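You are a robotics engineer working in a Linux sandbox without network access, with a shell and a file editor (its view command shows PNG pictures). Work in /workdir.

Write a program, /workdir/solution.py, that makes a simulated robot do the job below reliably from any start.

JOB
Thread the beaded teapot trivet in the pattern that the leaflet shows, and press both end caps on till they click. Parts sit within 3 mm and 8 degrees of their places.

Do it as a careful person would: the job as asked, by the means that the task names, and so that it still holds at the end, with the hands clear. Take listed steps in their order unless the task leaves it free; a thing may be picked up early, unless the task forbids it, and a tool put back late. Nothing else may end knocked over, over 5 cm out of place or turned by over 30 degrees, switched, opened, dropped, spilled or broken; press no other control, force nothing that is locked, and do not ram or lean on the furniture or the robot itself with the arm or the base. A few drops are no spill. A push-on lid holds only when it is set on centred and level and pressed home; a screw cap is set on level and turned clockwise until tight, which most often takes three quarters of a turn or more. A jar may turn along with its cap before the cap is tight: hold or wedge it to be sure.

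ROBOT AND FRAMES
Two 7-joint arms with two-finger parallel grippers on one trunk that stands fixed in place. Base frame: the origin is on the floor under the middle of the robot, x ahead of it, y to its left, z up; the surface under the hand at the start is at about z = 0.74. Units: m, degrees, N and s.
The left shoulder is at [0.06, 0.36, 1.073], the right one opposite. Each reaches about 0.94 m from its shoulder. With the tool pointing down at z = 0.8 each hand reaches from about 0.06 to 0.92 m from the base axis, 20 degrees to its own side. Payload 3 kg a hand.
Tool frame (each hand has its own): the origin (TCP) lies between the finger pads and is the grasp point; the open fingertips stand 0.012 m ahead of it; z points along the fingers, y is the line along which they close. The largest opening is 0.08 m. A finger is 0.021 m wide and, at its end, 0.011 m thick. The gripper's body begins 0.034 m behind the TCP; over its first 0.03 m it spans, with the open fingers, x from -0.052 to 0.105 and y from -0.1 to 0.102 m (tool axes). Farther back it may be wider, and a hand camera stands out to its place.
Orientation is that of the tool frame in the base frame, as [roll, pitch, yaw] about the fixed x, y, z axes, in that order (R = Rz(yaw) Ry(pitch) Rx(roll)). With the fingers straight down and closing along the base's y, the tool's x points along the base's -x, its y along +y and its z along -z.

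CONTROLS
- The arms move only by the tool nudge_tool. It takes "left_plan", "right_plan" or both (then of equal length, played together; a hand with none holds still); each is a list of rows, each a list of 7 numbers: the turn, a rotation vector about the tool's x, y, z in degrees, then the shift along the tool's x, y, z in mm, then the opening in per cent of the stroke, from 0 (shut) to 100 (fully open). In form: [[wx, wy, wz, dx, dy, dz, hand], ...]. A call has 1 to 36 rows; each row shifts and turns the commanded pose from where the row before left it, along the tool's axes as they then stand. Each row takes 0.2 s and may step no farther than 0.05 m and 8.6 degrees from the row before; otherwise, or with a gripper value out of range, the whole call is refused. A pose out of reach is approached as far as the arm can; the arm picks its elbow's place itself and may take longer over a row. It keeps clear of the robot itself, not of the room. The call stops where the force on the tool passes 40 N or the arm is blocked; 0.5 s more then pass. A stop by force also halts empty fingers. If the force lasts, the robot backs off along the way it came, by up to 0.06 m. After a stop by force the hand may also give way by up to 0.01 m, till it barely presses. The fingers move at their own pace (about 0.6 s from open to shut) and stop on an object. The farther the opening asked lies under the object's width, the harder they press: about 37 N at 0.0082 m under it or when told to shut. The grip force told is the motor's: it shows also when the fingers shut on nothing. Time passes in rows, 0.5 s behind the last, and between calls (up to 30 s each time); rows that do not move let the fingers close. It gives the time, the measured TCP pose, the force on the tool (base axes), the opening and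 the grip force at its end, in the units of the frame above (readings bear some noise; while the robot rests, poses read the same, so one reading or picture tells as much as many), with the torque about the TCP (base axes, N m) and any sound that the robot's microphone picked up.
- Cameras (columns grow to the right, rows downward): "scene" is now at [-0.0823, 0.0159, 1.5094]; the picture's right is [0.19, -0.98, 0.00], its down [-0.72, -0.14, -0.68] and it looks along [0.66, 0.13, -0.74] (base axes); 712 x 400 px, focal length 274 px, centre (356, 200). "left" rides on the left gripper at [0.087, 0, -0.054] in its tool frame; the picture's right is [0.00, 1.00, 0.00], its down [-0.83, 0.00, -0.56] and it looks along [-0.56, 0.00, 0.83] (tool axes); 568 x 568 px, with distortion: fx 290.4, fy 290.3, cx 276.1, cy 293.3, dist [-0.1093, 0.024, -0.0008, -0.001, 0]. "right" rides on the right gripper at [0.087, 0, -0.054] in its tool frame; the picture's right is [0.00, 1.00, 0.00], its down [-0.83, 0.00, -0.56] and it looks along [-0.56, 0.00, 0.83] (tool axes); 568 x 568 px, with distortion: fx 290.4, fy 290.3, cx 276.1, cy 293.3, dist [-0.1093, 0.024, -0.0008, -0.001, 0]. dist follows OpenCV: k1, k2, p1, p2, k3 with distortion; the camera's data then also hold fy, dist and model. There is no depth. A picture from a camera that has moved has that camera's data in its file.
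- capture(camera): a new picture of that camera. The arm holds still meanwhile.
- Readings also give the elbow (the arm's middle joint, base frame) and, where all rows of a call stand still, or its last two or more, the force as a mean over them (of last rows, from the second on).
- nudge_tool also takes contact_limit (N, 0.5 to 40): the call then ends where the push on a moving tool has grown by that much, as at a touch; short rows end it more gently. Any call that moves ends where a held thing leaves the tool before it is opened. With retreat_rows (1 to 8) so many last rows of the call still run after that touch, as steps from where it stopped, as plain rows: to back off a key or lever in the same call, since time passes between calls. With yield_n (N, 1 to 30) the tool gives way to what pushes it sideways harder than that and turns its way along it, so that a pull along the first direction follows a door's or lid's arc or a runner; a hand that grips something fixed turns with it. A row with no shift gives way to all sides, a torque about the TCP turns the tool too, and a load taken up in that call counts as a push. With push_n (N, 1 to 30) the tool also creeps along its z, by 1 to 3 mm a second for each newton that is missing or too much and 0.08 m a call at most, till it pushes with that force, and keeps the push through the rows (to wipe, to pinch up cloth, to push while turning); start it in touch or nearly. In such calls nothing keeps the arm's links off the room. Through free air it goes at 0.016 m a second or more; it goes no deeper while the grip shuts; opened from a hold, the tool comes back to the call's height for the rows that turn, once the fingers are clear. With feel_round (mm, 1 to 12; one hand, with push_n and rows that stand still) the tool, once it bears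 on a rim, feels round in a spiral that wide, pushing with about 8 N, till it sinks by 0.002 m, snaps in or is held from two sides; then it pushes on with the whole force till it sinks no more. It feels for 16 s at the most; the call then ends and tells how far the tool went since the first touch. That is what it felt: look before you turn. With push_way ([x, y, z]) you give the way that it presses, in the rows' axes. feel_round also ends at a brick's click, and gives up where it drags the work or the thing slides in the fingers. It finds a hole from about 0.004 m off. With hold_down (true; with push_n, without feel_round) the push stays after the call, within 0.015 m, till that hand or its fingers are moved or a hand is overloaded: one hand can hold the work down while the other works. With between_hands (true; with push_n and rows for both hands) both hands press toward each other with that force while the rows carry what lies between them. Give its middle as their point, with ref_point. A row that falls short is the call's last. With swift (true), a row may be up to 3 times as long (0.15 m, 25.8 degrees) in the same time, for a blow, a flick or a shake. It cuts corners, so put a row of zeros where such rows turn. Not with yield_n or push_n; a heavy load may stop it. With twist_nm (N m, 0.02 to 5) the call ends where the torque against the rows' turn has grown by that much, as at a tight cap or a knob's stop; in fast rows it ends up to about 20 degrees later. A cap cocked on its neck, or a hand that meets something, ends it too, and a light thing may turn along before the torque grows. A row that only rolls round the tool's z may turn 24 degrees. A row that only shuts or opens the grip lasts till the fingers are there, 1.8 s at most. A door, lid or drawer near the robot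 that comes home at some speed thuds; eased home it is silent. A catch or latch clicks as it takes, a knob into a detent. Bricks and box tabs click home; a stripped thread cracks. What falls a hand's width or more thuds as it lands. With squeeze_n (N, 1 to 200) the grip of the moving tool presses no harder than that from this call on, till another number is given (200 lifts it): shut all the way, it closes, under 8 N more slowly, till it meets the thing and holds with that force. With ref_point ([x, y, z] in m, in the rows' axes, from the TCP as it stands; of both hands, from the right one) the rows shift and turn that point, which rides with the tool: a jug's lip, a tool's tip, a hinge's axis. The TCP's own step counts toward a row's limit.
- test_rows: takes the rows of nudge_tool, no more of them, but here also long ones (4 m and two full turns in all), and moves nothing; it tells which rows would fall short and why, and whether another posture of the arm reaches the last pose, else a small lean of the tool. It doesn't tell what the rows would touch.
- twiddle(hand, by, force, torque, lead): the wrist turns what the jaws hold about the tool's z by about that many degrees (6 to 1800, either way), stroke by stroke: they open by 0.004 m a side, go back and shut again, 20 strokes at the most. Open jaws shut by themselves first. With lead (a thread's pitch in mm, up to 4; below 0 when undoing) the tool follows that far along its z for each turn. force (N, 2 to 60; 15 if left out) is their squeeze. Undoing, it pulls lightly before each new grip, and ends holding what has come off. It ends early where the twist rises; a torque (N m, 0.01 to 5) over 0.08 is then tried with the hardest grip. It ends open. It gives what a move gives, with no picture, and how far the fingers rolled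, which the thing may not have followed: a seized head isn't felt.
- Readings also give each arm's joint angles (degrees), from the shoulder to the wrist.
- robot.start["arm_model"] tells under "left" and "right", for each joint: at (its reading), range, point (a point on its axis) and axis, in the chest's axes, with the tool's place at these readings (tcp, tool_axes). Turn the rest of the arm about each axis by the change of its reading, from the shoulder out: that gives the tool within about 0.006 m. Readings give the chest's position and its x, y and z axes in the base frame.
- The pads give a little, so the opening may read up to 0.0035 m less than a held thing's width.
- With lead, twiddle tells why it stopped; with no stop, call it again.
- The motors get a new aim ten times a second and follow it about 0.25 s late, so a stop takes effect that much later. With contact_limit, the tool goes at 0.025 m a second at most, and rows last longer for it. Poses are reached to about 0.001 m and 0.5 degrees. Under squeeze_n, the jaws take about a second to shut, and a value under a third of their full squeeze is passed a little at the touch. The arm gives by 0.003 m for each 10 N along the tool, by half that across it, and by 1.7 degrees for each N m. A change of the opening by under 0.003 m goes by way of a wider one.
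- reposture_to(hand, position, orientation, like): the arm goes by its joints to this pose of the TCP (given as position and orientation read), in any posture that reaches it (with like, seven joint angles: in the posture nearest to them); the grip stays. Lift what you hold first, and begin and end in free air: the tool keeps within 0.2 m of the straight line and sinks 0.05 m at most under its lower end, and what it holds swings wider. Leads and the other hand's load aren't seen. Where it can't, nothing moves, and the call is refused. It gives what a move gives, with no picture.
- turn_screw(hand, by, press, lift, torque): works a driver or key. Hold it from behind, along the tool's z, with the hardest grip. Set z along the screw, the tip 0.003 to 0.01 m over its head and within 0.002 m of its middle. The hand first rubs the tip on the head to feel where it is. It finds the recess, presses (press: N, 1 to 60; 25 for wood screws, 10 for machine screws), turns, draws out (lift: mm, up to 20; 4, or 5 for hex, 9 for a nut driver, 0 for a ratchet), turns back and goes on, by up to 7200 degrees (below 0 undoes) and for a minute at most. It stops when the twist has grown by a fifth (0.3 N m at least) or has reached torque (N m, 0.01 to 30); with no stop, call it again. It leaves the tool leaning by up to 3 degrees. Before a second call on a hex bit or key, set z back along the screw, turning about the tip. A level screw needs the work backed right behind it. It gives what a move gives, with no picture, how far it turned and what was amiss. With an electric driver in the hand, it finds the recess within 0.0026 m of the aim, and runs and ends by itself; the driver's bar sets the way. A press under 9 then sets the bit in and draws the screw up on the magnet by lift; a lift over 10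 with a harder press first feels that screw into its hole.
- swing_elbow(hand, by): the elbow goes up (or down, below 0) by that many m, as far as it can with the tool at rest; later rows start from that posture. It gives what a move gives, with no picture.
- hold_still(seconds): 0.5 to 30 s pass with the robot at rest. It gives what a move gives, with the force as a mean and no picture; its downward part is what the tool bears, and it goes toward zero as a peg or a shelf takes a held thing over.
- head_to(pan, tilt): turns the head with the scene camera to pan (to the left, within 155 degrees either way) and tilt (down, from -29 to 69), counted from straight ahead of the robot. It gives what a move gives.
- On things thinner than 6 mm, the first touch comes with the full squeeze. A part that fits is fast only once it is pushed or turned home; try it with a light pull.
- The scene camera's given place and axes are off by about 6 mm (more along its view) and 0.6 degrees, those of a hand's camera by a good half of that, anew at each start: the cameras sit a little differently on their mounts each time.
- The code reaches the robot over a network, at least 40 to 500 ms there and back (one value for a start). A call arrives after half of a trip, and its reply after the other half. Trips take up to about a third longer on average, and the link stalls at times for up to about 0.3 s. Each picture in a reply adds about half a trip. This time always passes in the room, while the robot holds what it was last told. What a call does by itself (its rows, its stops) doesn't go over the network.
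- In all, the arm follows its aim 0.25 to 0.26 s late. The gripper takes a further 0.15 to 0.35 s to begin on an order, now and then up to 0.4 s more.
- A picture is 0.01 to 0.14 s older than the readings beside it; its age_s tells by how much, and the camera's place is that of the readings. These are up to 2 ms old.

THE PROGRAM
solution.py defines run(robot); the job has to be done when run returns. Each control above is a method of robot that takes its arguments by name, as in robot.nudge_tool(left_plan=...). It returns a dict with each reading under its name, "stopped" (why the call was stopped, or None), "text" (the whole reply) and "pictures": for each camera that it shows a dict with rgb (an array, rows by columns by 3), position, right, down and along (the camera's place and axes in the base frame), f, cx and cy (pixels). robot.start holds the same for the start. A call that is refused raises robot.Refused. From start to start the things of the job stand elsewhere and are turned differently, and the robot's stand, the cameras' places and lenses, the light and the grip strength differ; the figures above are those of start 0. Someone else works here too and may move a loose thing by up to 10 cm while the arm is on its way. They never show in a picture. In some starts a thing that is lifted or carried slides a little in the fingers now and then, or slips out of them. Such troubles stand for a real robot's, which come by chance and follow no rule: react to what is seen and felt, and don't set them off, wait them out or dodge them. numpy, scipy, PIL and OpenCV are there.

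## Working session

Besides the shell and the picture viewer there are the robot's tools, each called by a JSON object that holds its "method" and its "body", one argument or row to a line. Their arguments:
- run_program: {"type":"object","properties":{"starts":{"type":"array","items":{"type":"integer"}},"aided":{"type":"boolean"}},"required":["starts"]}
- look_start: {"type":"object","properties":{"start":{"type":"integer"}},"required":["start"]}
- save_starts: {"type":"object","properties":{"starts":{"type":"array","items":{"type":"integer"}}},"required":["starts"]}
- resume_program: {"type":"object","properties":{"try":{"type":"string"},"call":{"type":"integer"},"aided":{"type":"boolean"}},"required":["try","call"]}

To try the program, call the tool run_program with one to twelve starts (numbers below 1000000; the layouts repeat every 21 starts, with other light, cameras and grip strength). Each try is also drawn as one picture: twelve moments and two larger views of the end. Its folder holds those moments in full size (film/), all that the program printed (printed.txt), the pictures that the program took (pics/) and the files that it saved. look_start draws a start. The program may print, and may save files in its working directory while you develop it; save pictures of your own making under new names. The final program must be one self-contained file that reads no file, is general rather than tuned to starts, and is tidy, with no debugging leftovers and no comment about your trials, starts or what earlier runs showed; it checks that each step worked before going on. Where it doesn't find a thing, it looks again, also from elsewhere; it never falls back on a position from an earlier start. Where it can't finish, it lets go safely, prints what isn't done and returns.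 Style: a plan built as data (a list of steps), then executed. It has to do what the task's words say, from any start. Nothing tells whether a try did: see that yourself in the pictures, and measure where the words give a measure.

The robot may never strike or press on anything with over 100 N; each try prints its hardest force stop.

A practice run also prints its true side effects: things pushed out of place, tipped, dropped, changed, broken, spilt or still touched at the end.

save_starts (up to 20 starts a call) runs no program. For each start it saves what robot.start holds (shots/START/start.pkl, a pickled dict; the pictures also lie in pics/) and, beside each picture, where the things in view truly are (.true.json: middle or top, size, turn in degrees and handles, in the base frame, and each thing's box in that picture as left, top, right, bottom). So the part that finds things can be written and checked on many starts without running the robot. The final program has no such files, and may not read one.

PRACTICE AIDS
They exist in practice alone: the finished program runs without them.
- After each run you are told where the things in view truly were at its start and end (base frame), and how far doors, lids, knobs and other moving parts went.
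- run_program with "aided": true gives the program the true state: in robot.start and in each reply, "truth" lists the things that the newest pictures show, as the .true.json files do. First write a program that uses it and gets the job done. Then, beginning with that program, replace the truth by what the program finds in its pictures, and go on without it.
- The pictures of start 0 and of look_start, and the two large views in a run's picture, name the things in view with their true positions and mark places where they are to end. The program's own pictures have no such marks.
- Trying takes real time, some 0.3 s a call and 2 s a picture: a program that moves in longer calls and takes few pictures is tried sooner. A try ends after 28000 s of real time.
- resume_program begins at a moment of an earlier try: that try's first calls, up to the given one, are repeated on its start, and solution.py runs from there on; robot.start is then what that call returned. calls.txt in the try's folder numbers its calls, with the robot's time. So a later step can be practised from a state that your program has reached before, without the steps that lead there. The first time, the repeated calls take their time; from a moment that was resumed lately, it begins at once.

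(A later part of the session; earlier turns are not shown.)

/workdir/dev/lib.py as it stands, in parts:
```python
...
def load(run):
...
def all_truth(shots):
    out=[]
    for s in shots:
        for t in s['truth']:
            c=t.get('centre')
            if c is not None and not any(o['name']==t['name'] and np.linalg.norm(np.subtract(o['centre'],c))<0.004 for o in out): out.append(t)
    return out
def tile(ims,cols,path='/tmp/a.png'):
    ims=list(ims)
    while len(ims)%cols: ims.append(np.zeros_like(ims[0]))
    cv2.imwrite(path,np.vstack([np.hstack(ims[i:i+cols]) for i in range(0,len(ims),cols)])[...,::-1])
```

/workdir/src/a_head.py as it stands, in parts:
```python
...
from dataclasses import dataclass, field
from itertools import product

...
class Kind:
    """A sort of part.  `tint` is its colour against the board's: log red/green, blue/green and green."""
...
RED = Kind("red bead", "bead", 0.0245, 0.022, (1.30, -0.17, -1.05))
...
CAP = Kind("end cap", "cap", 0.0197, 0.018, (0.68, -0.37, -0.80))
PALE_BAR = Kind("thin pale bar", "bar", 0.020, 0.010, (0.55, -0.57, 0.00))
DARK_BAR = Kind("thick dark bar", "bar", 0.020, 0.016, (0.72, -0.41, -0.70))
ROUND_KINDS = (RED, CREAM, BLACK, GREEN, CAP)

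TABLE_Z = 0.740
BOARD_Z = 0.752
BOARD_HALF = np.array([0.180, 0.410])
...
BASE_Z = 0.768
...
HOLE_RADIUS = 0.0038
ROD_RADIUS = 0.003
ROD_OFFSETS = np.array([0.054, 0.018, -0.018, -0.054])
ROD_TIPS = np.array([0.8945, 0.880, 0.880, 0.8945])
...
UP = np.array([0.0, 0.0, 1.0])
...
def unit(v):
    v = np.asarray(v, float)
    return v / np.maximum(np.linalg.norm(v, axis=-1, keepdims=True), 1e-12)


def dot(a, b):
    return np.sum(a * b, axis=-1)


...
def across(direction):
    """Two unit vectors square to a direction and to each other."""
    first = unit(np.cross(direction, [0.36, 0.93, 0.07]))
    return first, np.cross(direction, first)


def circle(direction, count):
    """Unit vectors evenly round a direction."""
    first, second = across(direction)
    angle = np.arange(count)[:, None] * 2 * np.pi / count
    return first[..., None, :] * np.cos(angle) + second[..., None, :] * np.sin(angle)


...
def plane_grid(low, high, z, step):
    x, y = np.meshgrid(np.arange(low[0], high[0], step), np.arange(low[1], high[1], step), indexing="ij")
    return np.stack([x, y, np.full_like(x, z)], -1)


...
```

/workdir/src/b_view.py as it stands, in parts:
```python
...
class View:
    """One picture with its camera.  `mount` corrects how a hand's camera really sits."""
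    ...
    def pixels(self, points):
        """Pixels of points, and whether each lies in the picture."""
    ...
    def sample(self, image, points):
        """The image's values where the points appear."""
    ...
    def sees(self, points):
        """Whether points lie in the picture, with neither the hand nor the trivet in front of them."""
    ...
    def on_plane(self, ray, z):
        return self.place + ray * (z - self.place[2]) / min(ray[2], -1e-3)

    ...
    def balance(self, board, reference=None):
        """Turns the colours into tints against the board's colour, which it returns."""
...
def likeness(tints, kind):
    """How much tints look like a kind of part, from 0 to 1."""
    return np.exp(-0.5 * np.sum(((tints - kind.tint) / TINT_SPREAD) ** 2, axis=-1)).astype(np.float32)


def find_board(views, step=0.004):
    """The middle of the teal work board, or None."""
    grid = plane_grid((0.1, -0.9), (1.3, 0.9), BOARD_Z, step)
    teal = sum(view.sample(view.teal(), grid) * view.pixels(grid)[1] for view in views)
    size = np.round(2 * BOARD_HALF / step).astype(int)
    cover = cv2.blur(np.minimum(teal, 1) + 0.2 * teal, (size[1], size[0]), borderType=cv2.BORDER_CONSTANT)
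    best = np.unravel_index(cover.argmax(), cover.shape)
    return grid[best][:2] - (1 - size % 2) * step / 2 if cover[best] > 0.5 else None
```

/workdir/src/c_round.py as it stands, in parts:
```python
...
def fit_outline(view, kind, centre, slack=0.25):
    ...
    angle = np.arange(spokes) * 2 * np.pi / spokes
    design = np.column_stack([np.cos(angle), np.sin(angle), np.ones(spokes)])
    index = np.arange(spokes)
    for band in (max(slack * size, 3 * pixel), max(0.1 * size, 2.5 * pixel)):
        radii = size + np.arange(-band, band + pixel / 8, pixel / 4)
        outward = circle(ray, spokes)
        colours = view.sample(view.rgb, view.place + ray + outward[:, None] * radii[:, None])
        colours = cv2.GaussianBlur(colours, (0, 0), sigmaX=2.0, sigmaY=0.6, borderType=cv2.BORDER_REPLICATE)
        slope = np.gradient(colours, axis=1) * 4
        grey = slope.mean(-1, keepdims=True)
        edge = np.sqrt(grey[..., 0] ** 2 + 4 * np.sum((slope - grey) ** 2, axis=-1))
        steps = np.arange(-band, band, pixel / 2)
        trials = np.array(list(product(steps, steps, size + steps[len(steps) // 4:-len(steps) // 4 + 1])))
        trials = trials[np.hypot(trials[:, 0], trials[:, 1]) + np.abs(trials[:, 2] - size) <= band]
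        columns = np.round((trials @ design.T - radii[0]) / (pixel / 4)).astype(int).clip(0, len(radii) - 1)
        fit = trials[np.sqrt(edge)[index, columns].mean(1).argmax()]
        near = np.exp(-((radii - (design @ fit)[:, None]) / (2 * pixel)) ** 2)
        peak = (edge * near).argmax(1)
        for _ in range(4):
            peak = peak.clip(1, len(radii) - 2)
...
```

```bash
cd /workdir; cat > src/d_frame.py <<'E'
# ---------------------------------------------------------------- seeing the rods and the bars


def edge_strength(colours, per_pixel):
    """Contrast per pixel along the last but one axis, with a change of hue counted double."""
    slope = np.gradient(colours, axis=-2) * per_pixel
    grey = slope.mean(-1, keepdims=True)
    return np.sqrt(grey[..., 0] ** 2 + 4 * np.sum((slope - grey) ** 2, axis=-1))


def row_way(frame):
    """The direction of the row of rods.  A frame is [x, y, turn] of that row's middle."""
    return np.array([-np.sin(np.radians(frame[2])), np.cos(np.radians(frame[2])), 0.0])


def rod_point(frame, rod, z):
    return np.array([frame[0], frame[1], z]) + ROD_OFFSETS[rod] * row_way(frame)


def fit_frame(views, guess, covered, search):
    """Finds the row of rods within `search` of a guess, from their sides above the heights `covered`."""
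    step = 0.00025
    shifts = np.arange(-1.5 * search - 0.012, 1.5 * search + 0.012, step)
    half = round(ROD_RADIUS / step)
    responses, slopes = [], []
    for view, rod in product(views, range(4)):
        heights = np.arange(ROD_TIPS[rod] - 0.006, max(covered[rod] + 0.002, ROD_TIPS[rod] - 0.07), -0.003)
        points = np.array([rod_point(guess, rod, z) for z in heights]).reshape(-1, 3)
        points = points[view.sees(points) & (np.linalg.norm(points - view.place, axis=1) < 0.3)]
        points = points[unit(view.place - points)[:, 2] < 0.95]
        if len(points):
            sideways = unit(np.cross(points - view.place, UP))
            line = points[:, None] + sideways[:, None] * shifts[:, None]
            colours = cv2.GaussianBlur(view.sample(view.rgb, line), (0, 0), sigmaX=1.5, sigmaY=0.6)
            edge = edge_strength(colours, 1.0)
            wood = likeness(view.sample(view.tints, line), ROD) ** 0.3
            responses.append(np.sqrt(np.roll(edge, half, 1) * np.roll(edge, -half, 1)) * wood)
            swing = np.radians(np.cross(UP, ROD_OFFSETS[rod] * row_way(guess)))
            slopes.append(np.column_stack([sideways[:, :2], sideways @ swing]))
    if not responses:
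        return None
    responses, slopes = np.concatenate(responses), np.concatenate(slopes)
    index = np.arange(len(slopes))
    moves = np.arange(-search, search + 1e-6, 0.001)
    trials = np.array(list(product(moves, moves, np.arange(-4.0, 4.1))))
    columns = np.round((trials @ slopes.T - shifts[0]) / step).astype(int).clip(0, len(shifts) - 1)
    fit = trials[np.sqrt(responses)[index, columns].mean(1).argmax()]
    near = responses ** 2 * (np.abs(shifts - (slopes @ fit)[:, None]) < 0.0015)
    strength = np.sqrt(near.max(1))
    near = np.maximum(near - 0.5 * near.max(1, keepdims=True), 0) + 1e-12
    found = near @ shifts / near.sum(1)
    for _ in range(6):
        weight = np.minimum(strength / 3, 1) / (1 + ((found - slopes @ fit) / 0.0004) ** 2)
        hold = np.diag([0.3, 0.3, 0.0003])
        fit = np.linalg.lstsq(np.vstack([slopes * weight[:, None], hold]), np.r_[found * weight, 0, 0, 0], rcond=None)[0]
    note('frame', guess + fit, len(weight), np.mean(weight > 0.5), np.median(np.abs(found - slopes @ fit)))
    return guess + fit if np.mean(weight > 0.5) > 0.35 else None
E
python3 - <<'E'
s=open('src/a_head.py').read()
s=s.replace("ROUND_KINDS =",'ROD = Kind("rod", "rod", 0.006, 0.0, (0.57, -0.57, -0.25))\nROUND_KINDS =')
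open('src/a_head.py','w').write(s)
s=open('src/c_round.py').read()
s=s.replace('''        slope = np.gradient(colours, axis=1) * 4
        grey = slope.mean(-1, keepdims=True)
        edge = np.sqrt(grey[..., 0] ** 2 + 4 * np.sum((slope - grey) ** 2, axis=-1))
''','''        edge = edge_strength(colours, 4)
''')
open('src/c_round.py','w').write(s)
E
cat >> dev/lib.py <<'E'
def surveyed(run):
    M=pickle.load(open('/workdir/dev/mounts.pkl','rb'))
    d,sh=load(run); board=find_board([View(p) for p in d['start']['pictures'].values()])
    vs=[]
    for s in sh:
        v=View(s['pic'],M[run,s['cam']]); v.balance(board); v.arm=s['cam']; vs.append(v)
    return d,sh,board,vs
E
cat > /tmp/t.py <<'E'
exec(open('dev/lib.py').read())
note=print
comp={};F={}
for run in sorted(glob.glob('runs/009_*')):
    d,sh,board,vs=surveyed(run); L=[v for v in vs if v.arm=='left']
    t0=time.time(); f=fit_frame(L,np.array([board[0]-0.03,board[1],0]),[BASE_Z]*4,0.015); print(run,board,time.time()-t0)
    fit_frame(L[-3:-1],f,[BASE_Z]*4,0.004); F[run]=f
    for name,z in (('a',0.7535),('b',0.7475)):
        g=plane_grid(f[:2]+[-0.17,-0.43],f[:2]+[0.38,0.4301],z,0.0005)[::-1,::-1][:1100,:1720]
        best=np.zeros(g.shape[:2]); im=np.zeros(g.shape)
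        for v in vs:
            r=v.place-g; dd=np.linalg.norm(r,axis=-1); w=(r[...,2]/dd)**3/dd*(v.pixels(g)[1]&(v.pixels(g)[0][...,1]<365)); m=w>best
            im[m]=v.sample(v.rgb,g)[m]; best[m]=w[m]
        comp.setdefault(name,[]).append(im)
pickle.dump(F,open('dev/frames.pkl','wb'))
im=np.median(comp['a'],axis=0); im[:335]=np.median(comp['b'],axis=0)[:335]
im=np.clip(im*1.3,0,255).astype(np.uint8)
for i in range(0,1720,40):
    im[::6,i]=255
    cv2.putText(im,str(430-i//2),(i+1,1095),0,0.35,(255,255,0),1)
for i in range(0,1100,40):
    im[i,::6]=255; cv2.putText(im,str(380-i//2),(1,i+11),0,0.4,(255,255,0),1)
tile([im],1)
E
python3 /tmp/t.py
```

```text
frame [0.6557 0.1557 0.0496] 296 0.6554054054054054 0.00022392532149898556
runs/009_start0 [0.69 0.16] 0.16683030128479004
frame [0.6554 0.1558 0.0106] 111 0.7657657657657657 7.877765327218249e-05
frame [0.7047 0.156  0.1822] 282 0.7163120567375887 0.0002296668924314291
runs/009_start1 [0.73  0.152] 0.11636805534362793
frame [0.7045 0.1562 0.2072] 131 0.816793893129771 0.00010233856181855562
frame [ 0.6058  0.1053 -0.026 ] 305 0.8622950819672132 0.00012713500601466534
runs/009_start10 [0.634 0.104] 0.11885786056518555
frame [ 0.6056  0.1053 -0.0199] 135 0.8592592592592593 6.17655932267924e-05
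frame [ 0.6597  0.1025 -2.6246] 291 0.33676975945017185 0.0005068778175810989
runs/009_start12 [0.682 0.088] 0.12991046905517578Traceback (most recent call last):
  File "/tmp/t.py", line 7, in <module>
    fit_frame(L[-3:-1],f,[BASE_Z]*4,0.004); F[run]=f
    ~~~~~~~~~^^^^^^^^^^^^^^^^^^^^^^^^^^^^^
  File "/workdir/src/d_frame.py", line 28, in fit_frame
    points = np.array([rod_point(guess, rod, z) for z in heights]).reshape(-1, 3)
                       ~~~~~~~~~^^^^^^^^^^^^^^^
  File "/workdir/src/d_frame.py", line 17, in rod_point
    return np.array([frame[0], frame[1], z]) + ROD_OFFSETS[rod] * row_way(frame)
                     ~~~~~^^^
TypeError: 'NoneType' object is not subscriptable
```

View /tmp/a.png

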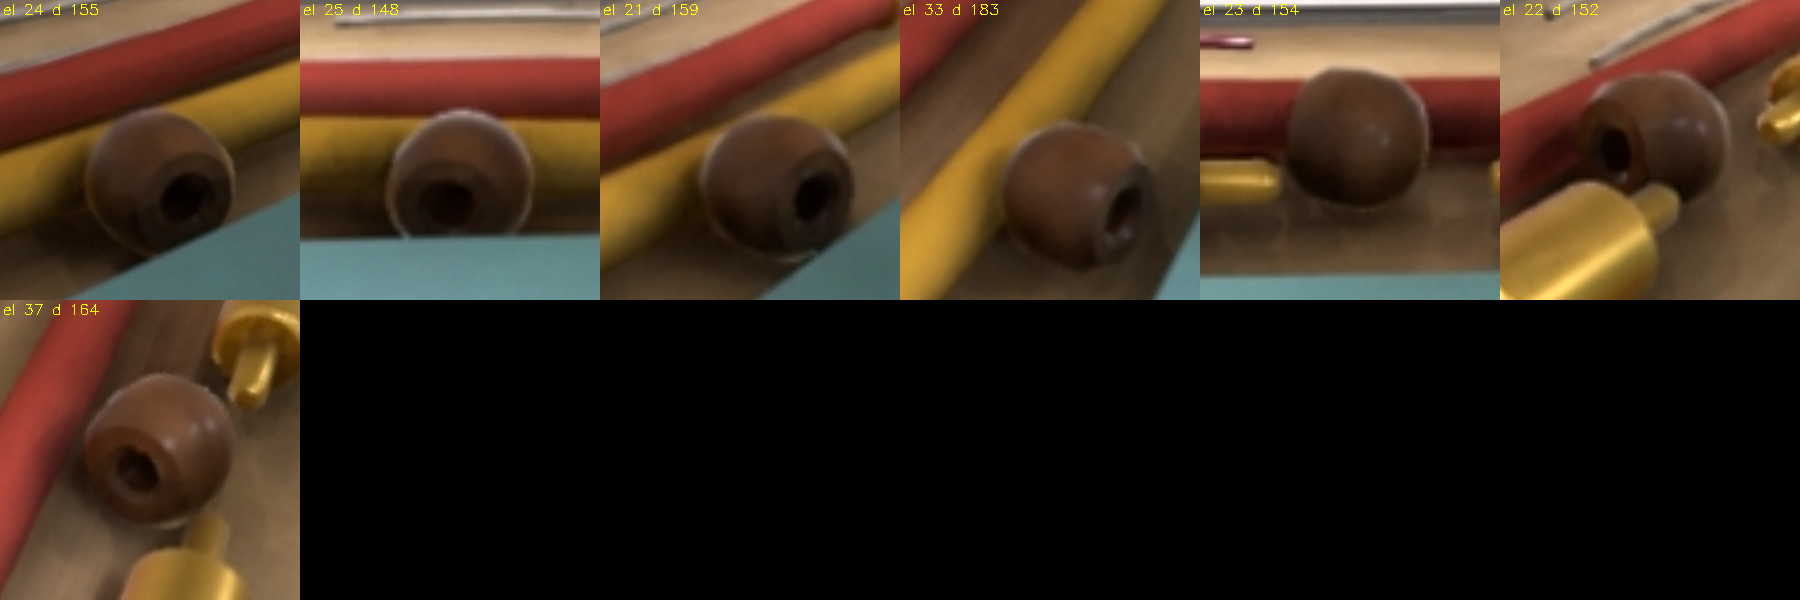

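```bash
cd /workdir; python3 - <<'E'
s=open('src/b_view.py').read()
a=s.index('def find_board')
s=s[:a]+'''def find_board(views, step):
    """The middle of the teal work board, or None."""
    grid = plane_grid((0.2, -0.8), (1.2, 0.9), BOARD_Z, step)
    teal, seen = np.zeros(grid.shape[:2]), np.zeros(grid.shape[:2])
    for view in views:
        inside = view.pixels(grid)[1]
        teal += inside * view.sample(view.teal(), grid)
        seen += inside
    share = np.minimum(2.5 * teal / np.maximum(seen, 1), 1)
    size = np.round(2 * BOARD_HALF / step).astype(int)
    cover = cv2.blur(np.where(seen > 0, share, 0.5), (size[1], size[0]), borderType=cv2.BORDER_CONSTANT)
    best = np.unravel_index(cover.argmax(), cover.shape)
    return grid[best][:2] - (1 - size % 2) * step / 2 if cover[best] > 0.6 else None
'''
open('src/b_view.py','w').write(s)
s=open('dev/lib.py').read()
s=s.replace("values()])","values()],0.004)").replace("    return d,sh,board,vs","    return d,sh,find_board(vs,0.002),vs")
open('dev/lib.py','w').write(s)
E
cat > /tmp/t3.py <<'E'
exec(open('dev/lib.py').read())
for s in range(20):
    d=pickle.load(open(f'shots/{s}/start.pkl','rb'))
    print(s,find_board([View(p) for p in d['pictures'].values()],0.004),end=' ')
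E
python3 /tmp/t3.py; echo; python3 /tmp/t.py
```

```text
0 [0.69 0.16] 1 [0.73  0.152] 2 [0.686 0.16 ] 3 [0.682 0.004] 4 [0.682 0.156] 5 [0.682 0.16 ] 6 [0.686 0.152] 7 [0.634 0.056] 8 [0.734 0.096] 9 [0.634 0.152] 10 [0.634 0.104] 11 [0.69  0.056] 12 [0.682 0.088] 13 [0.686 0.196] 14 [0.674 0.1  ] 15 [0.682 0.152] 16 [0.63  0.052] 17 [0.726 0.108] 18 [0.682 0.204] 19 [0.69 0.06] 
frame [0.6556 0.1557 0.0474] 282 0.7375886524822695 0.0002042390395338656
runs/009_start0 [0.685 0.155] 0.12196135520935059
frame [0.6554 0.1558 0.0163] 111 0.7657657657657657 9.407880071801047e-05
frame [0.7046 0.1562 0.1374] 303 0.7986798679867987 0.00018820318584065508
runs/009_start1 [0.735 0.157] 0.2210371494293213
frame [0.7045 0.1562 0.2005] 130 0.823076923076923 0.00010017915479566215
frame [ 0.6058  0.1053 -0.0299] 306 0.8496732026143791 0.00012005917572816915
runs/009_start10 [0.635 0.105] 0.11736559867858887
frame [ 0.6056  0.1053 -0.0185] 135 0.8592592592592593 6.352821162792995e-05
frame [0.6544 0.1053 0.0917] 339 0.7876106194690266 0.0001251151872900438
runs/009_start12 [0.685 0.107] 0.12280797958374023
frame [0.6544 0.1053 0.072 ] 138 0.7681159420289855 0.00010770459092231035
frame [ 0.6055  0.0549 -0.0062] 293 0.8122866894197952 0.00010614883290811813
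runs/009_start16 [0.635 0.055] 0.17870521545410156
frame [ 0.6055  0.055  -0.055 ] 132 0.7878787878787878 8.294674142705899e-05
frame [0.6541 0.055  0.2039] 296 0.652027027027027 0.00013666984931394438
runs/009_start19 [0.683 0.057] 0.14272665977478027
frame [0.6541 0.0551 0.216 ] 124 0.7016129032258065 0.00015229406076613906
frame [0.6556 0.0055 0.0143] 300 0.8433333333333334 0.00016781062170262653
runs/009_start3 [0.685 0.005] 0.12223339080810547
frame [0.6556 0.0056 0.1082] 137 0.7956204379562044 6.931870939331892e-05
frame [ 0.6544  0.1554 -0.0137] 278 0.8165467625899281 0.00011884848148433803
runs/009_start6 [0.685 0.155] 0.11760187149047852
frame [ 0.6544  0.1554 -0.0576] 110 0.8090909090909091 9.675702903688034e-05
```

View /tmp/a.png

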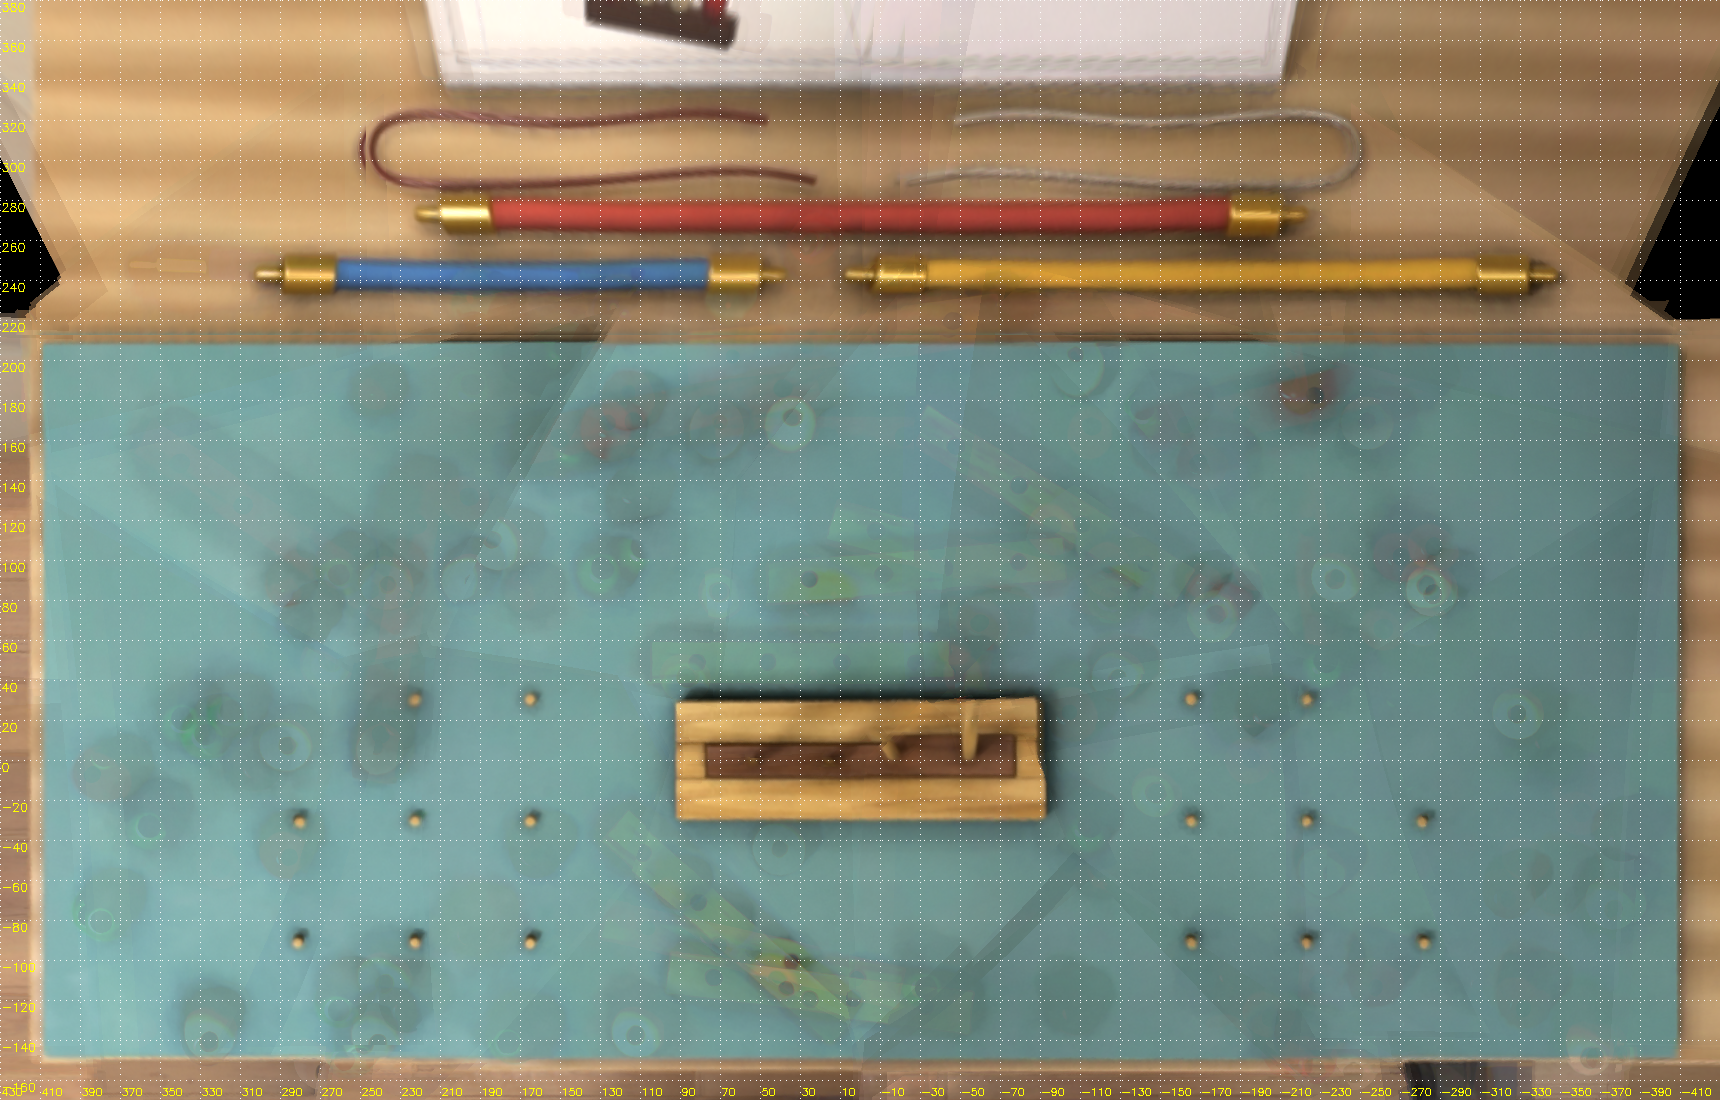

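```bash
cd /workdir; cat > src/c_round.py <<'E'
# ---------------------------------------------------------------- seeing beads and caps


def edge_strength(colours, per_pixel):
    """Contrast per pixel along the last but one axis, with a change of hue counted double."""
    slope = np.gradient(colours, axis=-2) * per_pixel
    grey = slope.mean(-1, keepdims=True)
    return np.sqrt(grey[..., 0] ** 2 + 4 * np.sum((slope - grey) ** 2, axis=-1))


def fit_circle(view, centre, normal, radius, slack, roughness):
    """Fits a circle in a plane to the picture's edges: its middle, its radius, and the share of it that shows."""
    spokes = 60
    pixel = np.linalg.norm(centre - view.place) / view.focal[0]
    angle = np.arange(spokes) * 2 * np.pi / spokes
    design = np.column_stack([np.cos(angle), np.sin(angle), np.ones(spokes)])
    index = np.arange(spokes)
    tolerance = max(0.4 * pixel, roughness)
    for band in (max(slack, 3 * pixel), max(0.1 * radius, 2.5 * pixel)):
        radii = radius + np.arange(-band, band + pixel / 8, pixel / 4)
        colours = view.sample(view.rgb, centre + circle(normal, spokes)[:, None] * np.maximum(radii, 0)[:, None])
        colours = cv2.GaussianBlur(colours, (0, 0), sigmaX=2.0, sigmaY=0.6, borderType=cv2.BORDER_REPLICATE)
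        edge = edge_strength(colours, 4)
        steps = np.linspace(-band, band, 21)
        trials = np.array(list(product(steps, steps, radius + steps[6:15])))
        trials = trials[np.hypot(trials[:, 0], trials[:, 1]) + np.abs(trials[:, 2] - radius) <= band]
        columns = np.round((trials @ design.T - radii[0]) / (pixel / 4)).astype(int).clip(0, len(radii) - 1)
        fit = trials[np.sqrt(edge)[index, columns].mean(1).argmax()]
        peak = (edge * np.exp(-((radii - (design @ fit)[:, None]) / (2 * pixel)) ** 2)).argmax(1)
        for _ in range(4):
            peak = peak.clip(1, len(radii) - 2)
            peak += np.argmax([edge[index, peak + k] for k in (-1, 0, 1)], axis=0) - 1
        peak = peak.clip(1, len(radii) - 2)
        before, top, after = (edge[index, peak + k] for k in (-1, 0, 1))
        found = radii[peak] + np.clip(0.5 * (after - before) / (2 * top - before - after + 1e-6), -1, 1) * pixel / 4
        for _ in range(6):
            weight = np.minimum(top / 4, 1) / (1 + ((found - design @ fit) / tolerance) ** 2)
            fit = np.linalg.lstsq(design * weight[:, None], found * weight, rcond=None)[0]
        first, second = across(normal)
        centre, radius = centre + fit[0] * first + fit[1] * second, max(fit[2], pixel)
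    return centre, radius, np.mean((np.abs(found - design @ fit) < 2 * tolerance) & (top > 1.5))


@dataclass
class Sighting:
    """A round part's outline in one picture: the way to its middle, and how far its size says it is."""
    kind: Kind
    view: View
    local_ray: np.ndarray
    distance: float
    support: float

    @property
    def ray(self):
        return self.view.axes @ self.local_ray

    @property
    def point(self):
        return self.view.place + self.ray * self.distance

    def miss(self, point):
        return np.linalg.norm(np.cross(point - self.view.place, self.ray))

    def is_clear(self):
        rim = self.point + circle(self.ray, 12) * self.kind.width / 2
        return (self.support > 0.74 and self.view.sees(rim).mean() > 0.8
                and blob_score(self.view, self.kind, self.point) > 0.3)


def fit_outline(view, kind, centre, slack=0.0037):
    """Fits the outline of a bead or cap near where it is thought to be."""
    roughness = 0.0003 if kind is CAP else 0.00025
    centre, radius, support = fit_circle(view, centre, unit(centre - view.place), kind.width / 2, slack, roughness)
    distance = kind.width / 2 / np.sin(np.arctan(radius / np.linalg.norm(centre - view.place)))
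    return Sighting(kind, view, unit(centre - view.place) @ view.axes, distance, support)


def blob_score(view, kind, centres):
    """How far parts at these places would have their colour just inside their outline and another outside."""
    outward = circle(unit(centres - view.place), 16) * kind.width / 2
    core, inner, outer = (view.sample(view.tints, centres[..., None, :] + outward * k) for k in (0.4, 0.78, 1.22))
    change = 1 - np.exp(-0.5 * np.sum(((inner - outer) / (0.14, 0.12, 0.28)) ** 2, axis=-1))
    rim = np.sqrt(likeness(inner, kind)) * change
    return rim.mean(-1) * np.sqrt(np.sqrt(likeness(core, kind)).mean(-1))


def on_board(board, places, inset=0.0):
    return np.all(np.abs(places[..., :2] - board) < BOARD_HALF - inset, axis=-1)


def resting_height(kind, board, places):
    """The height of the middle of a round part that lies at these places."""
    return np.where(on_board(board, places, -0.003), BOARD_Z + kind.height / 2, TABLE_Z + kind.width / 2)


def peaks(places, score, least, apart):
    """The best places in turn, each well apart from the better ones."""
    while len(places) and score.max() > least:
        place = places[score.argmax()]
        yield place
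        keep = np.linalg.norm(places - place, axis=1) > apart
        places, score = places[keep], score[keep]


def search_grid(view, board, step, reach=0.40):
    """Places on the board and on the table round it that a picture shows from near enough."""
    grid = plane_grid(board - BOARD_HALF - (0.01, 0.03), board + BOARD_HALF + (0.12, 0.14), BOARD_Z, step)
    return grid[(np.linalg.norm(grid - view.place, axis=-1) < reach) & view.pixels(grid)[1]]


def find_round_parts(view, board, taken=None):
    """All beads and caps that one picture shows.  `taken` tells of places where none can lie."""
    grid = search_grid(view, board, 0.0025)
    grid[:, 2] = resting_height(RED, board, grid)
    found = []
    for kind in ROUND_KINDS:
        places = grid[view.sample(cv2.GaussianBlur(likeness(view.tints, kind), (0, 0), 4), grid) > 0.2]
        places = places[view.sees(places)]
        if taken is not None:
            places = places[~taken(places)]
        for place in peaks(places, blob_score(view, kind, places), 0.3, 0.016):
            sighting = fit_outline(view, kind, place)
            if abs(sighting.distance / np.linalg.norm(place - view.place) - 1) < 0.12 and sighting.is_clear():
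                found.append(sighting)
    return found


def locate(sightings, board):
    """Where the lines of sight meet, drawn toward the height at which the part would rest."""
    last = sightings[-1]
    guess = last.view.on_plane(last.ray, BOARD_Z + 0.006)
    height = resting_height(last.kind, board, guess)
    rows, values = [UP / 0.0015], [height / 0.0015]
    for sighting in sightings:
        for side in across(sighting.ray):
            rows.append(side / (0.002 * sighting.distance))
            values.append(rows[-1] @ sighting.view.place)
        rows.append(sighting.ray / (0.04 * sighting.distance))
        values.append(rows[-1] @ sighting.point)
    return np.linalg.lstsq(np.array(rows), np.array(values), rcond=None)[0]


def hole_axis(kind, centre, views):
    """A bead's or cap's axis, and how well its hole shows.  A cap's hole is at the axis's lower end."""
    count = np.arange(3000) + 0.5
    height, angle = 1 - 2 * count / len(count), count * np.pi * (3 - np.sqrt(5))
    ways = np.column_stack([np.sqrt(1 - height ** 2) * np.cos(angle), np.sqrt(1 - height ** 2) * np.sin(angle), height])
    depth, radius = (0.0078, 0.003) if kind is CAP else (0.0106, HOLE_RADIUS)
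    total, weights = np.zeros(len(ways)), np.zeros(len(ways))
    for view, sign in product(views, (-1,) if kind is CAP else (-1, 1)):
        mouths = centre + sign * depth * ways
        facing = dot(sign * ways, unit(view.place - mouths))
        inner, outer = (view.sample(view.tints[..., 2], mouths[:, None] + circle(ways, 12) * radius * k)
                        for k in (0.6, 1.55))
        contrast = np.sort(outer - inner, axis=1)[:, :8].mean(1)
        weight = np.clip(facing - 0.2, 0, 0.5) * view.sees(mouths) * 0.2 / np.linalg.norm(centre - view.place)
        total, weights = total + weight * contrast, weights + weight
    score = total / (weights + 0.2)
    best = ways[score.argmax()]
    weight = np.maximum(score - 0.8 * score.max(), 0) * (ways @ best > 0.95)
    axis = unit(weight @ ways + 1e-9 * best)
    return (axis if kind is CAP or axis[2] > 0 else -axis), score.max()


def calibrate(sightings, board):
    """How a hand's camera sits on its mount, from beads on the board seen from several sides."""
    places, pairs = [], []
    for sighting in sightings:
        place = sighting.view.on_plane(sighting.ray, BOARD_Z + sighting.kind.height / 2)
        if sighting.kind is CAP or not on_board(board, place, 0.01):
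            continue
        same = [i for i, (kind, p) in enumerate(places) if kind is sighting.kind and np.linalg.norm(p - place) < 0.022]
        if not same:
            places.append((sighting.kind, place))
        pairs.append((same[0] if same else len(places) - 1, sighting))
    if len(pairs) - len(places) < 8:
        return None
    index = np.array([i for i, _ in pairs])
    axes = np.array([s.view.given_axes for _, s in pairs])
    origins = np.array([s.view.given_place for _, s in pairs])
    rays = np.array([s.local_ray for _, s in pairs])
    guess = np.array([place for _, place in places])

    def misses(values):
        mount, points = values[:6], guess + values[6:].reshape(-1, 3)
        local = np.einsum("nij,ni->nj", axes, points[index] - origins) - mount[3:]
        angles = np.cross(unit(local @ Rotation.from_rotvec(mount[:3]).as_matrix()), rays)
        return np.concatenate([angles.ravel() / 0.0008, values[8::3] / 0.0003, mount / 0.02])

    rough = least_squares(misses, np.zeros(6 + guess.size), loss="soft_l1", x_scale=1e-3).x
    return least_squares(misses, rough, loss="cauchy", x_scale=1e-3).x[:6]
E
python3 - <<'E'
s=open('src/d_frame.py').read()
a=s.index('def edge_strength'); b=s.index('def row_way')
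s=s[:a]+s[b:]
s+='''

def bar_axes(way, normal=UP):
    """A bar's own axes: along its length, across it, and through its holes."""
    side = unit(np.cross(normal, way))
    return np.column_stack([way, side, np.cross(way, side)])


def hole_mouths(kind, centre, axes):
    return centre + ROD_OFFSETS[:, None] * axes[..., None, :, 0] + kind.height / 2 * axes[..., None, :, 2]


def hole_score(view, kind, mouths, normal=UP):
    """How far the picture has dark spots in a bar's wood at these places."""
    ring = circle(normal, 12)
    inner, outer = (view.sample(view.tints, mouths[..., None, :] + ring * radius) for radius in (0.0018, 0.0066))
    contrast = np.sort(outer[..., 2] - inner[..., 2], axis=-1)[..., :8].mean(-1)
    return np.clip(contrast / 0.5, 0, 1) * np.sqrt(likeness(outer, kind)).mean(-1)


def find_bar(view, kind, board):
    """A bar that lies flat, by its row of holes: middle and axes, or None."""
    grid = search_grid(view, board, 0.0015, reach=0.36)
    grid[:, 2] = BOARD_Z + kind.height
    places = grid[view.sample(cv2.GaussianBlur(likeness(view.tints, kind), (0, 0), 4), grid) > 0.15]
    places = places[view.sees(places)]
    holes = np.array(list(islice(peaks(places, hole_score(view, kind, places), 0.2, 0.012), 20)))
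    best, least = None, 2.9
    for first, second in combinations(holes, 2):
        span = np.linalg.norm(second - first)
        for apart in (1, 2, 3):
            if abs(span / (apart * 0.036) - 1) > 0.12:
                continue
            pitch = (second - first) / apart
            for before in range(4 - apart):
                mouths = first + (np.arange(4)[:, None] - before) * pitch
                hit = np.linalg.norm(mouths[:, None] - holes, axis=-1).min(1) < 0.004
                body = mouths.mean(0) + np.array([-1.9, -1, 0, 1, 1.9])[:, None] * pitch
                wood = np.sqrt(likeness(view.sample(view.tints, body), kind))
                score = hit.sum() + wood.mean() - 0.6
                if score > least and (hit.all() or wood[[0, -1]].min() > 0.45 and view.sees(body).all()):
                    middle = view.place + (mouths.mean(0) - view.place) * 0.036 / np.linalg.norm(pitch)
                    best, least = (middle - UP * kind.height / 2, bar_axes(unit(pitch))), score
    return best


def sight_holes(view, kind, centre, axes, slack=0.003):
    """The holes of a bar that show near where they are thought to be: [(hole's number, line of sight)]."""
    found = []
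    for number, mouth in enumerate(hole_mouths(kind, centre, axes)):
        rim = mouth + circle(axes[:, 2], 8) * 0.005
        if view.sees(rim).all() and unit(view.place - mouth) @ axes[:, 2] > 0.33:
            steps = np.arange(-slack, slack + 1e-6, 0.001)
            near = mouth + np.array(list(product(steps, steps))) @ axes[:, :2].T
            score = hole_score(view, kind, near, axes[:, 2])
            weight = np.maximum(score - 0.9 * score.max(), 0) + 1e-9
            middle, radius, support = fit_circle(view, weight @ near / weight.sum(), axes[:, 2], HOLE_RADIUS, 0.0015, 0.0002)
            note('hole', number, score.max(), radius, support)
            if score.max() > 0.15 and support > 0.6 and abs(radius / HOLE_RADIUS - 1) < 0.3:
                found.append((number, view.place, unit(middle - view.place)))
    return found


def fit_bar(kind, centre, axes, holes, leeway):
    """Moves a bar so that its holes lie on the lines of sight.  `leeway` is how far it may shift and turn."""
    numbers, places, rays = (np.array(column) for column in zip(*holes))

    def moved(values):
        return centre + axes @ values[:3], axes @ Rotation.from_rotvec([0, *values[3:]], degrees=True).as_matrix()

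    def misses(values):
        angles = np.cross(unit(hole_mouths(kind, *moved(values * leeway))[numbers] - places), rays)
        return np.concatenate([angles.ravel() / 0.0015, values])

    return moved(least_squares(misses, np.zeros(5), loss="soft_l1").x * leeway)
'''
open('src/d_frame.py','w').write(s)
s=open('src/a_head.py').read()
s=s.replace("from itertools import product","from itertools import combinations, islice, product")
open('src/a_head.py','w').write(s)
E
cat > /tmp/t.py <<'E'
exec(open('dev/lib.py').read())
H=[]
def note(*a):
    if a[0]=='hole': H.append(a[2:])
for run in sorted(glob.glob('runs/009_*')):
    d,sh,board,vs=surveyed(run); T=all_truth(sh); t0=time.time()
    for k in (PALE_BAR,DARK_BAR):
        tr=[(t['centre'],t['yaw'],t['tilt']) for t in T if t['name']==k.name]
        F=[(v,find_bar(v,k,board)) for v in vs]; F=[(v,f) for v,f in F if f]
        print(run[9:],k.name,tr,len(F))
        if not F: continue
        C=np.array([f[0] for v,f in F]); med=np.median(C,0); print('    dev',np.round(np.linalg.norm(C-med,axis=1)*1000))
        c,ax=F[np.linalg.norm(C-med,axis=1).argmin()][1]; c[2]=BOARD_Z+k.height/2
        holes=[h for v in vs if np.linalg.norm(v.place-c)<0.36 for h in sight_holes(v,k,c,ax,0.004)]
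        c,ax=fit_bar(k,c,ax,holes,np.array([.02,.02,.003,3,10]))
        M=hole_mouths(k,c,ax); r=[np.linalg.norm(np.cross(M[n]-p,ray))*1000 for n,p,ray in holes]
        print('    ',c,np.degrees(np.arctan2(ax[1,0],ax[0,0])).round(1),np.degrees(ax[2,0]).round(1),len(holes),np.round(np.percentile(r,[50,90,100]),2))
    print(time.time()-t0)
print(np.percentile(H,[5,25,50,75,95],axis=0))
E
python3 /tmp/t.py
```

```text
start0 thin pale bar [] 7
    dev [0. 1. 2. 5. 6. 1. 1.]
     [0.7047 0.1845 0.7565] -90.1 -0.2 29 [0.2  0.84 1.14]
start0 thick dark bar [] 11
    dev [  9.   9. 309. 307. 307. 312. 308.  11.  19.  10.  11.]
     [0.6612 0.153  0.7586] 91.6 4.7 14 [2.6  5.77 6.16]
5.7558417320251465
start1 thin pale bar [([0.909, 0.167, 0.757], -83.0, 0)] 6
    dev [ 28.   6. 192.  19.  25.  28.]
     [0.7119 0.1547 0.7601] 90.5 3.2 13 [1.89 5.82 8.92]
start1 thick dark bar [([0.825, 0.212, 0.76], -114.0, 0)] 8
    dev [137.   8.   9.   8.   2.   2.  11. 134.]
     [0.8246 0.2132 0.7595] -114.2 -0.1 34 [0.19 0.76 0.98]
5.115182638168335
start10 thin pale bar [] 4
    dev [2. 3. 2. 5.]
     [0.4905 0.1252 0.7562] 82.8 0.0 20 [0.1  0.35 0.42]
start10 thick dark bar [] 9
    dev [ 12. 237. 235. 234. 239.   6.   5.  12.   8.]
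     [0.6111 0.1081 0.7636] 89.2 -2.0 11 [1.8  3.93 4.32]
4.665316820144653
start12 thin pale bar [] 7
    dev [ 1. 13.  5.  2.  1.  0.  1.]
     [0.7474 0.0775 0.7572] 94.4 0.0 32 [0.43 0.61 0.75]
start12 thick dark bar [] 9
    dev [ 10.  18.  14.   9.  11. 265. 273. 264. 265.]
     [ 0.8289 -0.1081  0.7601] 104.2 0.0 19 [0.09 0.15 0.18]
5.070311069488525
start16 thin pale bar [] 9
    dev [ 16.   2.   5.  15.   1. 113.   2.   2.   2.]
     [ 0.7034 -0.0033  0.7564] 74.9 0.1 39 [0.17 0.3  0.47]
start16 thick dark bar [] 7
    dev [  8. 152.   9. 150.   0.  16. 148.]
     [0.7605 0.0547 0.7595] -90.0 -0.1 23 [0.09 0.14 0.2 ]
5.40917706489563
start19 thin pale bar [] 5
    dev [3. 2. 0. 9. 3.]
     [0.5588 0.1079 0.7572] 77.4 -0.2 21 [0.2  0.49 0.53]
start19 thick dark bar [] 10
    dev [133. 128. 127. 139. 133. 130. 138. 137. 128. 128.]
     [ 0.7897 -0.1684  0.7597] 8.6 -0.2 20 [0.14 0.21 0.3 ]
4.884763479232788
start3 thin pale bar [] 8
    dev [  3.   6.   5. 152. 156.   4.   7.   7.]
     [ 0.7813 -0.09    0.7563] -121.6 -0.0 35 [0.29 0.5  0.65]
start3 thick dark bar [] 7
    dev [229.   3. 278.   9.   9.   2.  15.]
     [0.6591 0.0002 0.7628] 91.3 0.4 12 [1.79 5.5  6.71]
5.2013537883758545
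start6 thin pale bar [([0.573, 0.222, 0.757], -132.0, 0)] 4
    dev [9. 1. 1. 5.]
     [0.5725 0.2223 0.7568] -131.7 0.1 25 [0.25 0.37 0.41]
start6 thick dark bar [] 8
    dev [98. 92. 97. 98. 96. 96. 99. 97.]
     [0.8216 0.2513 0.7595] -77.6 0.0 20 [0.19 0.52 0.59]
4.750909805297852
[[0.2502 0.0029 0.6333]
 [0.6814 0.0035 1.    ]
 [0.9259 0.0037 1.    ]
 [0.9645 0.0038 1.    ]
 [0.9837 0.0053 1.    ]]
```

```bash
cd /workdir; cat dev/geo3.py | head -30; ls runs/004_start0/pics | grep png | tr '\n' ' '; ls runs/003_start0/pics | grep png | tr '\n' ' '; python3 dev/geo3.py
```

```text
import sys; sys.path.insert(0,'dev')
from geo import *
L=pickle.load(open('runs/006_start0/log.pkl','rb'))
NOM=np.array([0.087,0,-0.054]); s,c=0.5621,0.8271
M=np.column_stack([[0,1,0],[-c,0,-s],[-s,0,c]])
def toolview(e):
    return View(e['pic'],M@Rot.from_rotvec(np.radians([0.26,-0.03,0.13])).as_matrix(),NOM+M@np.array([-4.22,-1.39,0.96])/1000)
res=0.000125
ims=[grid(ortho(toolview(L[k]),[x,0.05,-0.04],[0,-1,0],[0,0,1],800,500,res),res,0.05,-0.04,-1,1,0.005) for k,x in ((6,0.009),(3,0.009),(3,0.0),(9,0))]
print([L[k]['read']['left_finger_gap'] for k in (6,3,9)])
cv2.imwrite('/tmp/a.png',np.vstack([np.hstack(ims[:2]),np.hstack(ims[2:])])[...,::-1])
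# hand from the side
import json
from PIL import Image
def load(f):
    d=json.load(open(f+'.json')); d['rgb']=np.array(Image.open(f+'.png').convert('RGB')); v=View(d)
    return View(d,v.R@Rot.from_rotvec(np.radians([0.07,0.07,-0.26])).as_matrix(),v.p+v.R@np.array([-1.01,4.34,0.81])/1000)
res=0.0005
a=grid(ortho(load('runs/004_start0/pics/041_right'),[0.601-0.15,0.1506,1.051+0.26],[1,0,0],[0,0,-1],600,600,res),res,0.15,0.26,-1,-1)
b=grid(ortho(load('runs/004_start0/pics/043_right'),[0.5985-0.15,0.15-0.01,1.049+0.26],[1,0,0],[0,0,-1],600,600,res),res,0.15,0.26,-1,-1)
c=grid(ortho(load('runs/004_start0/pics/041_right'),[0.601-0.15,0.1506-0.09,1.051+0.26],[1,0,0],[0,0,-1],600,600,res),res,0.15,0.26,-1,-1)
cv2.imwrite('/tmp/b.png',np.hstack([a,b,c])[...,::-1])
000_left.png 000_right.png 000_scene.png 004_left.png 029_left.png 031_left.png 034_left.png 036_left.png 041_right.png 043_right.png 044_left.png 048_right.png 050_right.png 053_right.png 056_left.png 000_left.png 000_right.png 000_scene.png 002_left.png 005_left.png 007_left.png 009_left.png 011_left.png 015_left.png 018_left.png [0.0395, 0.0237, 0.0239]
```

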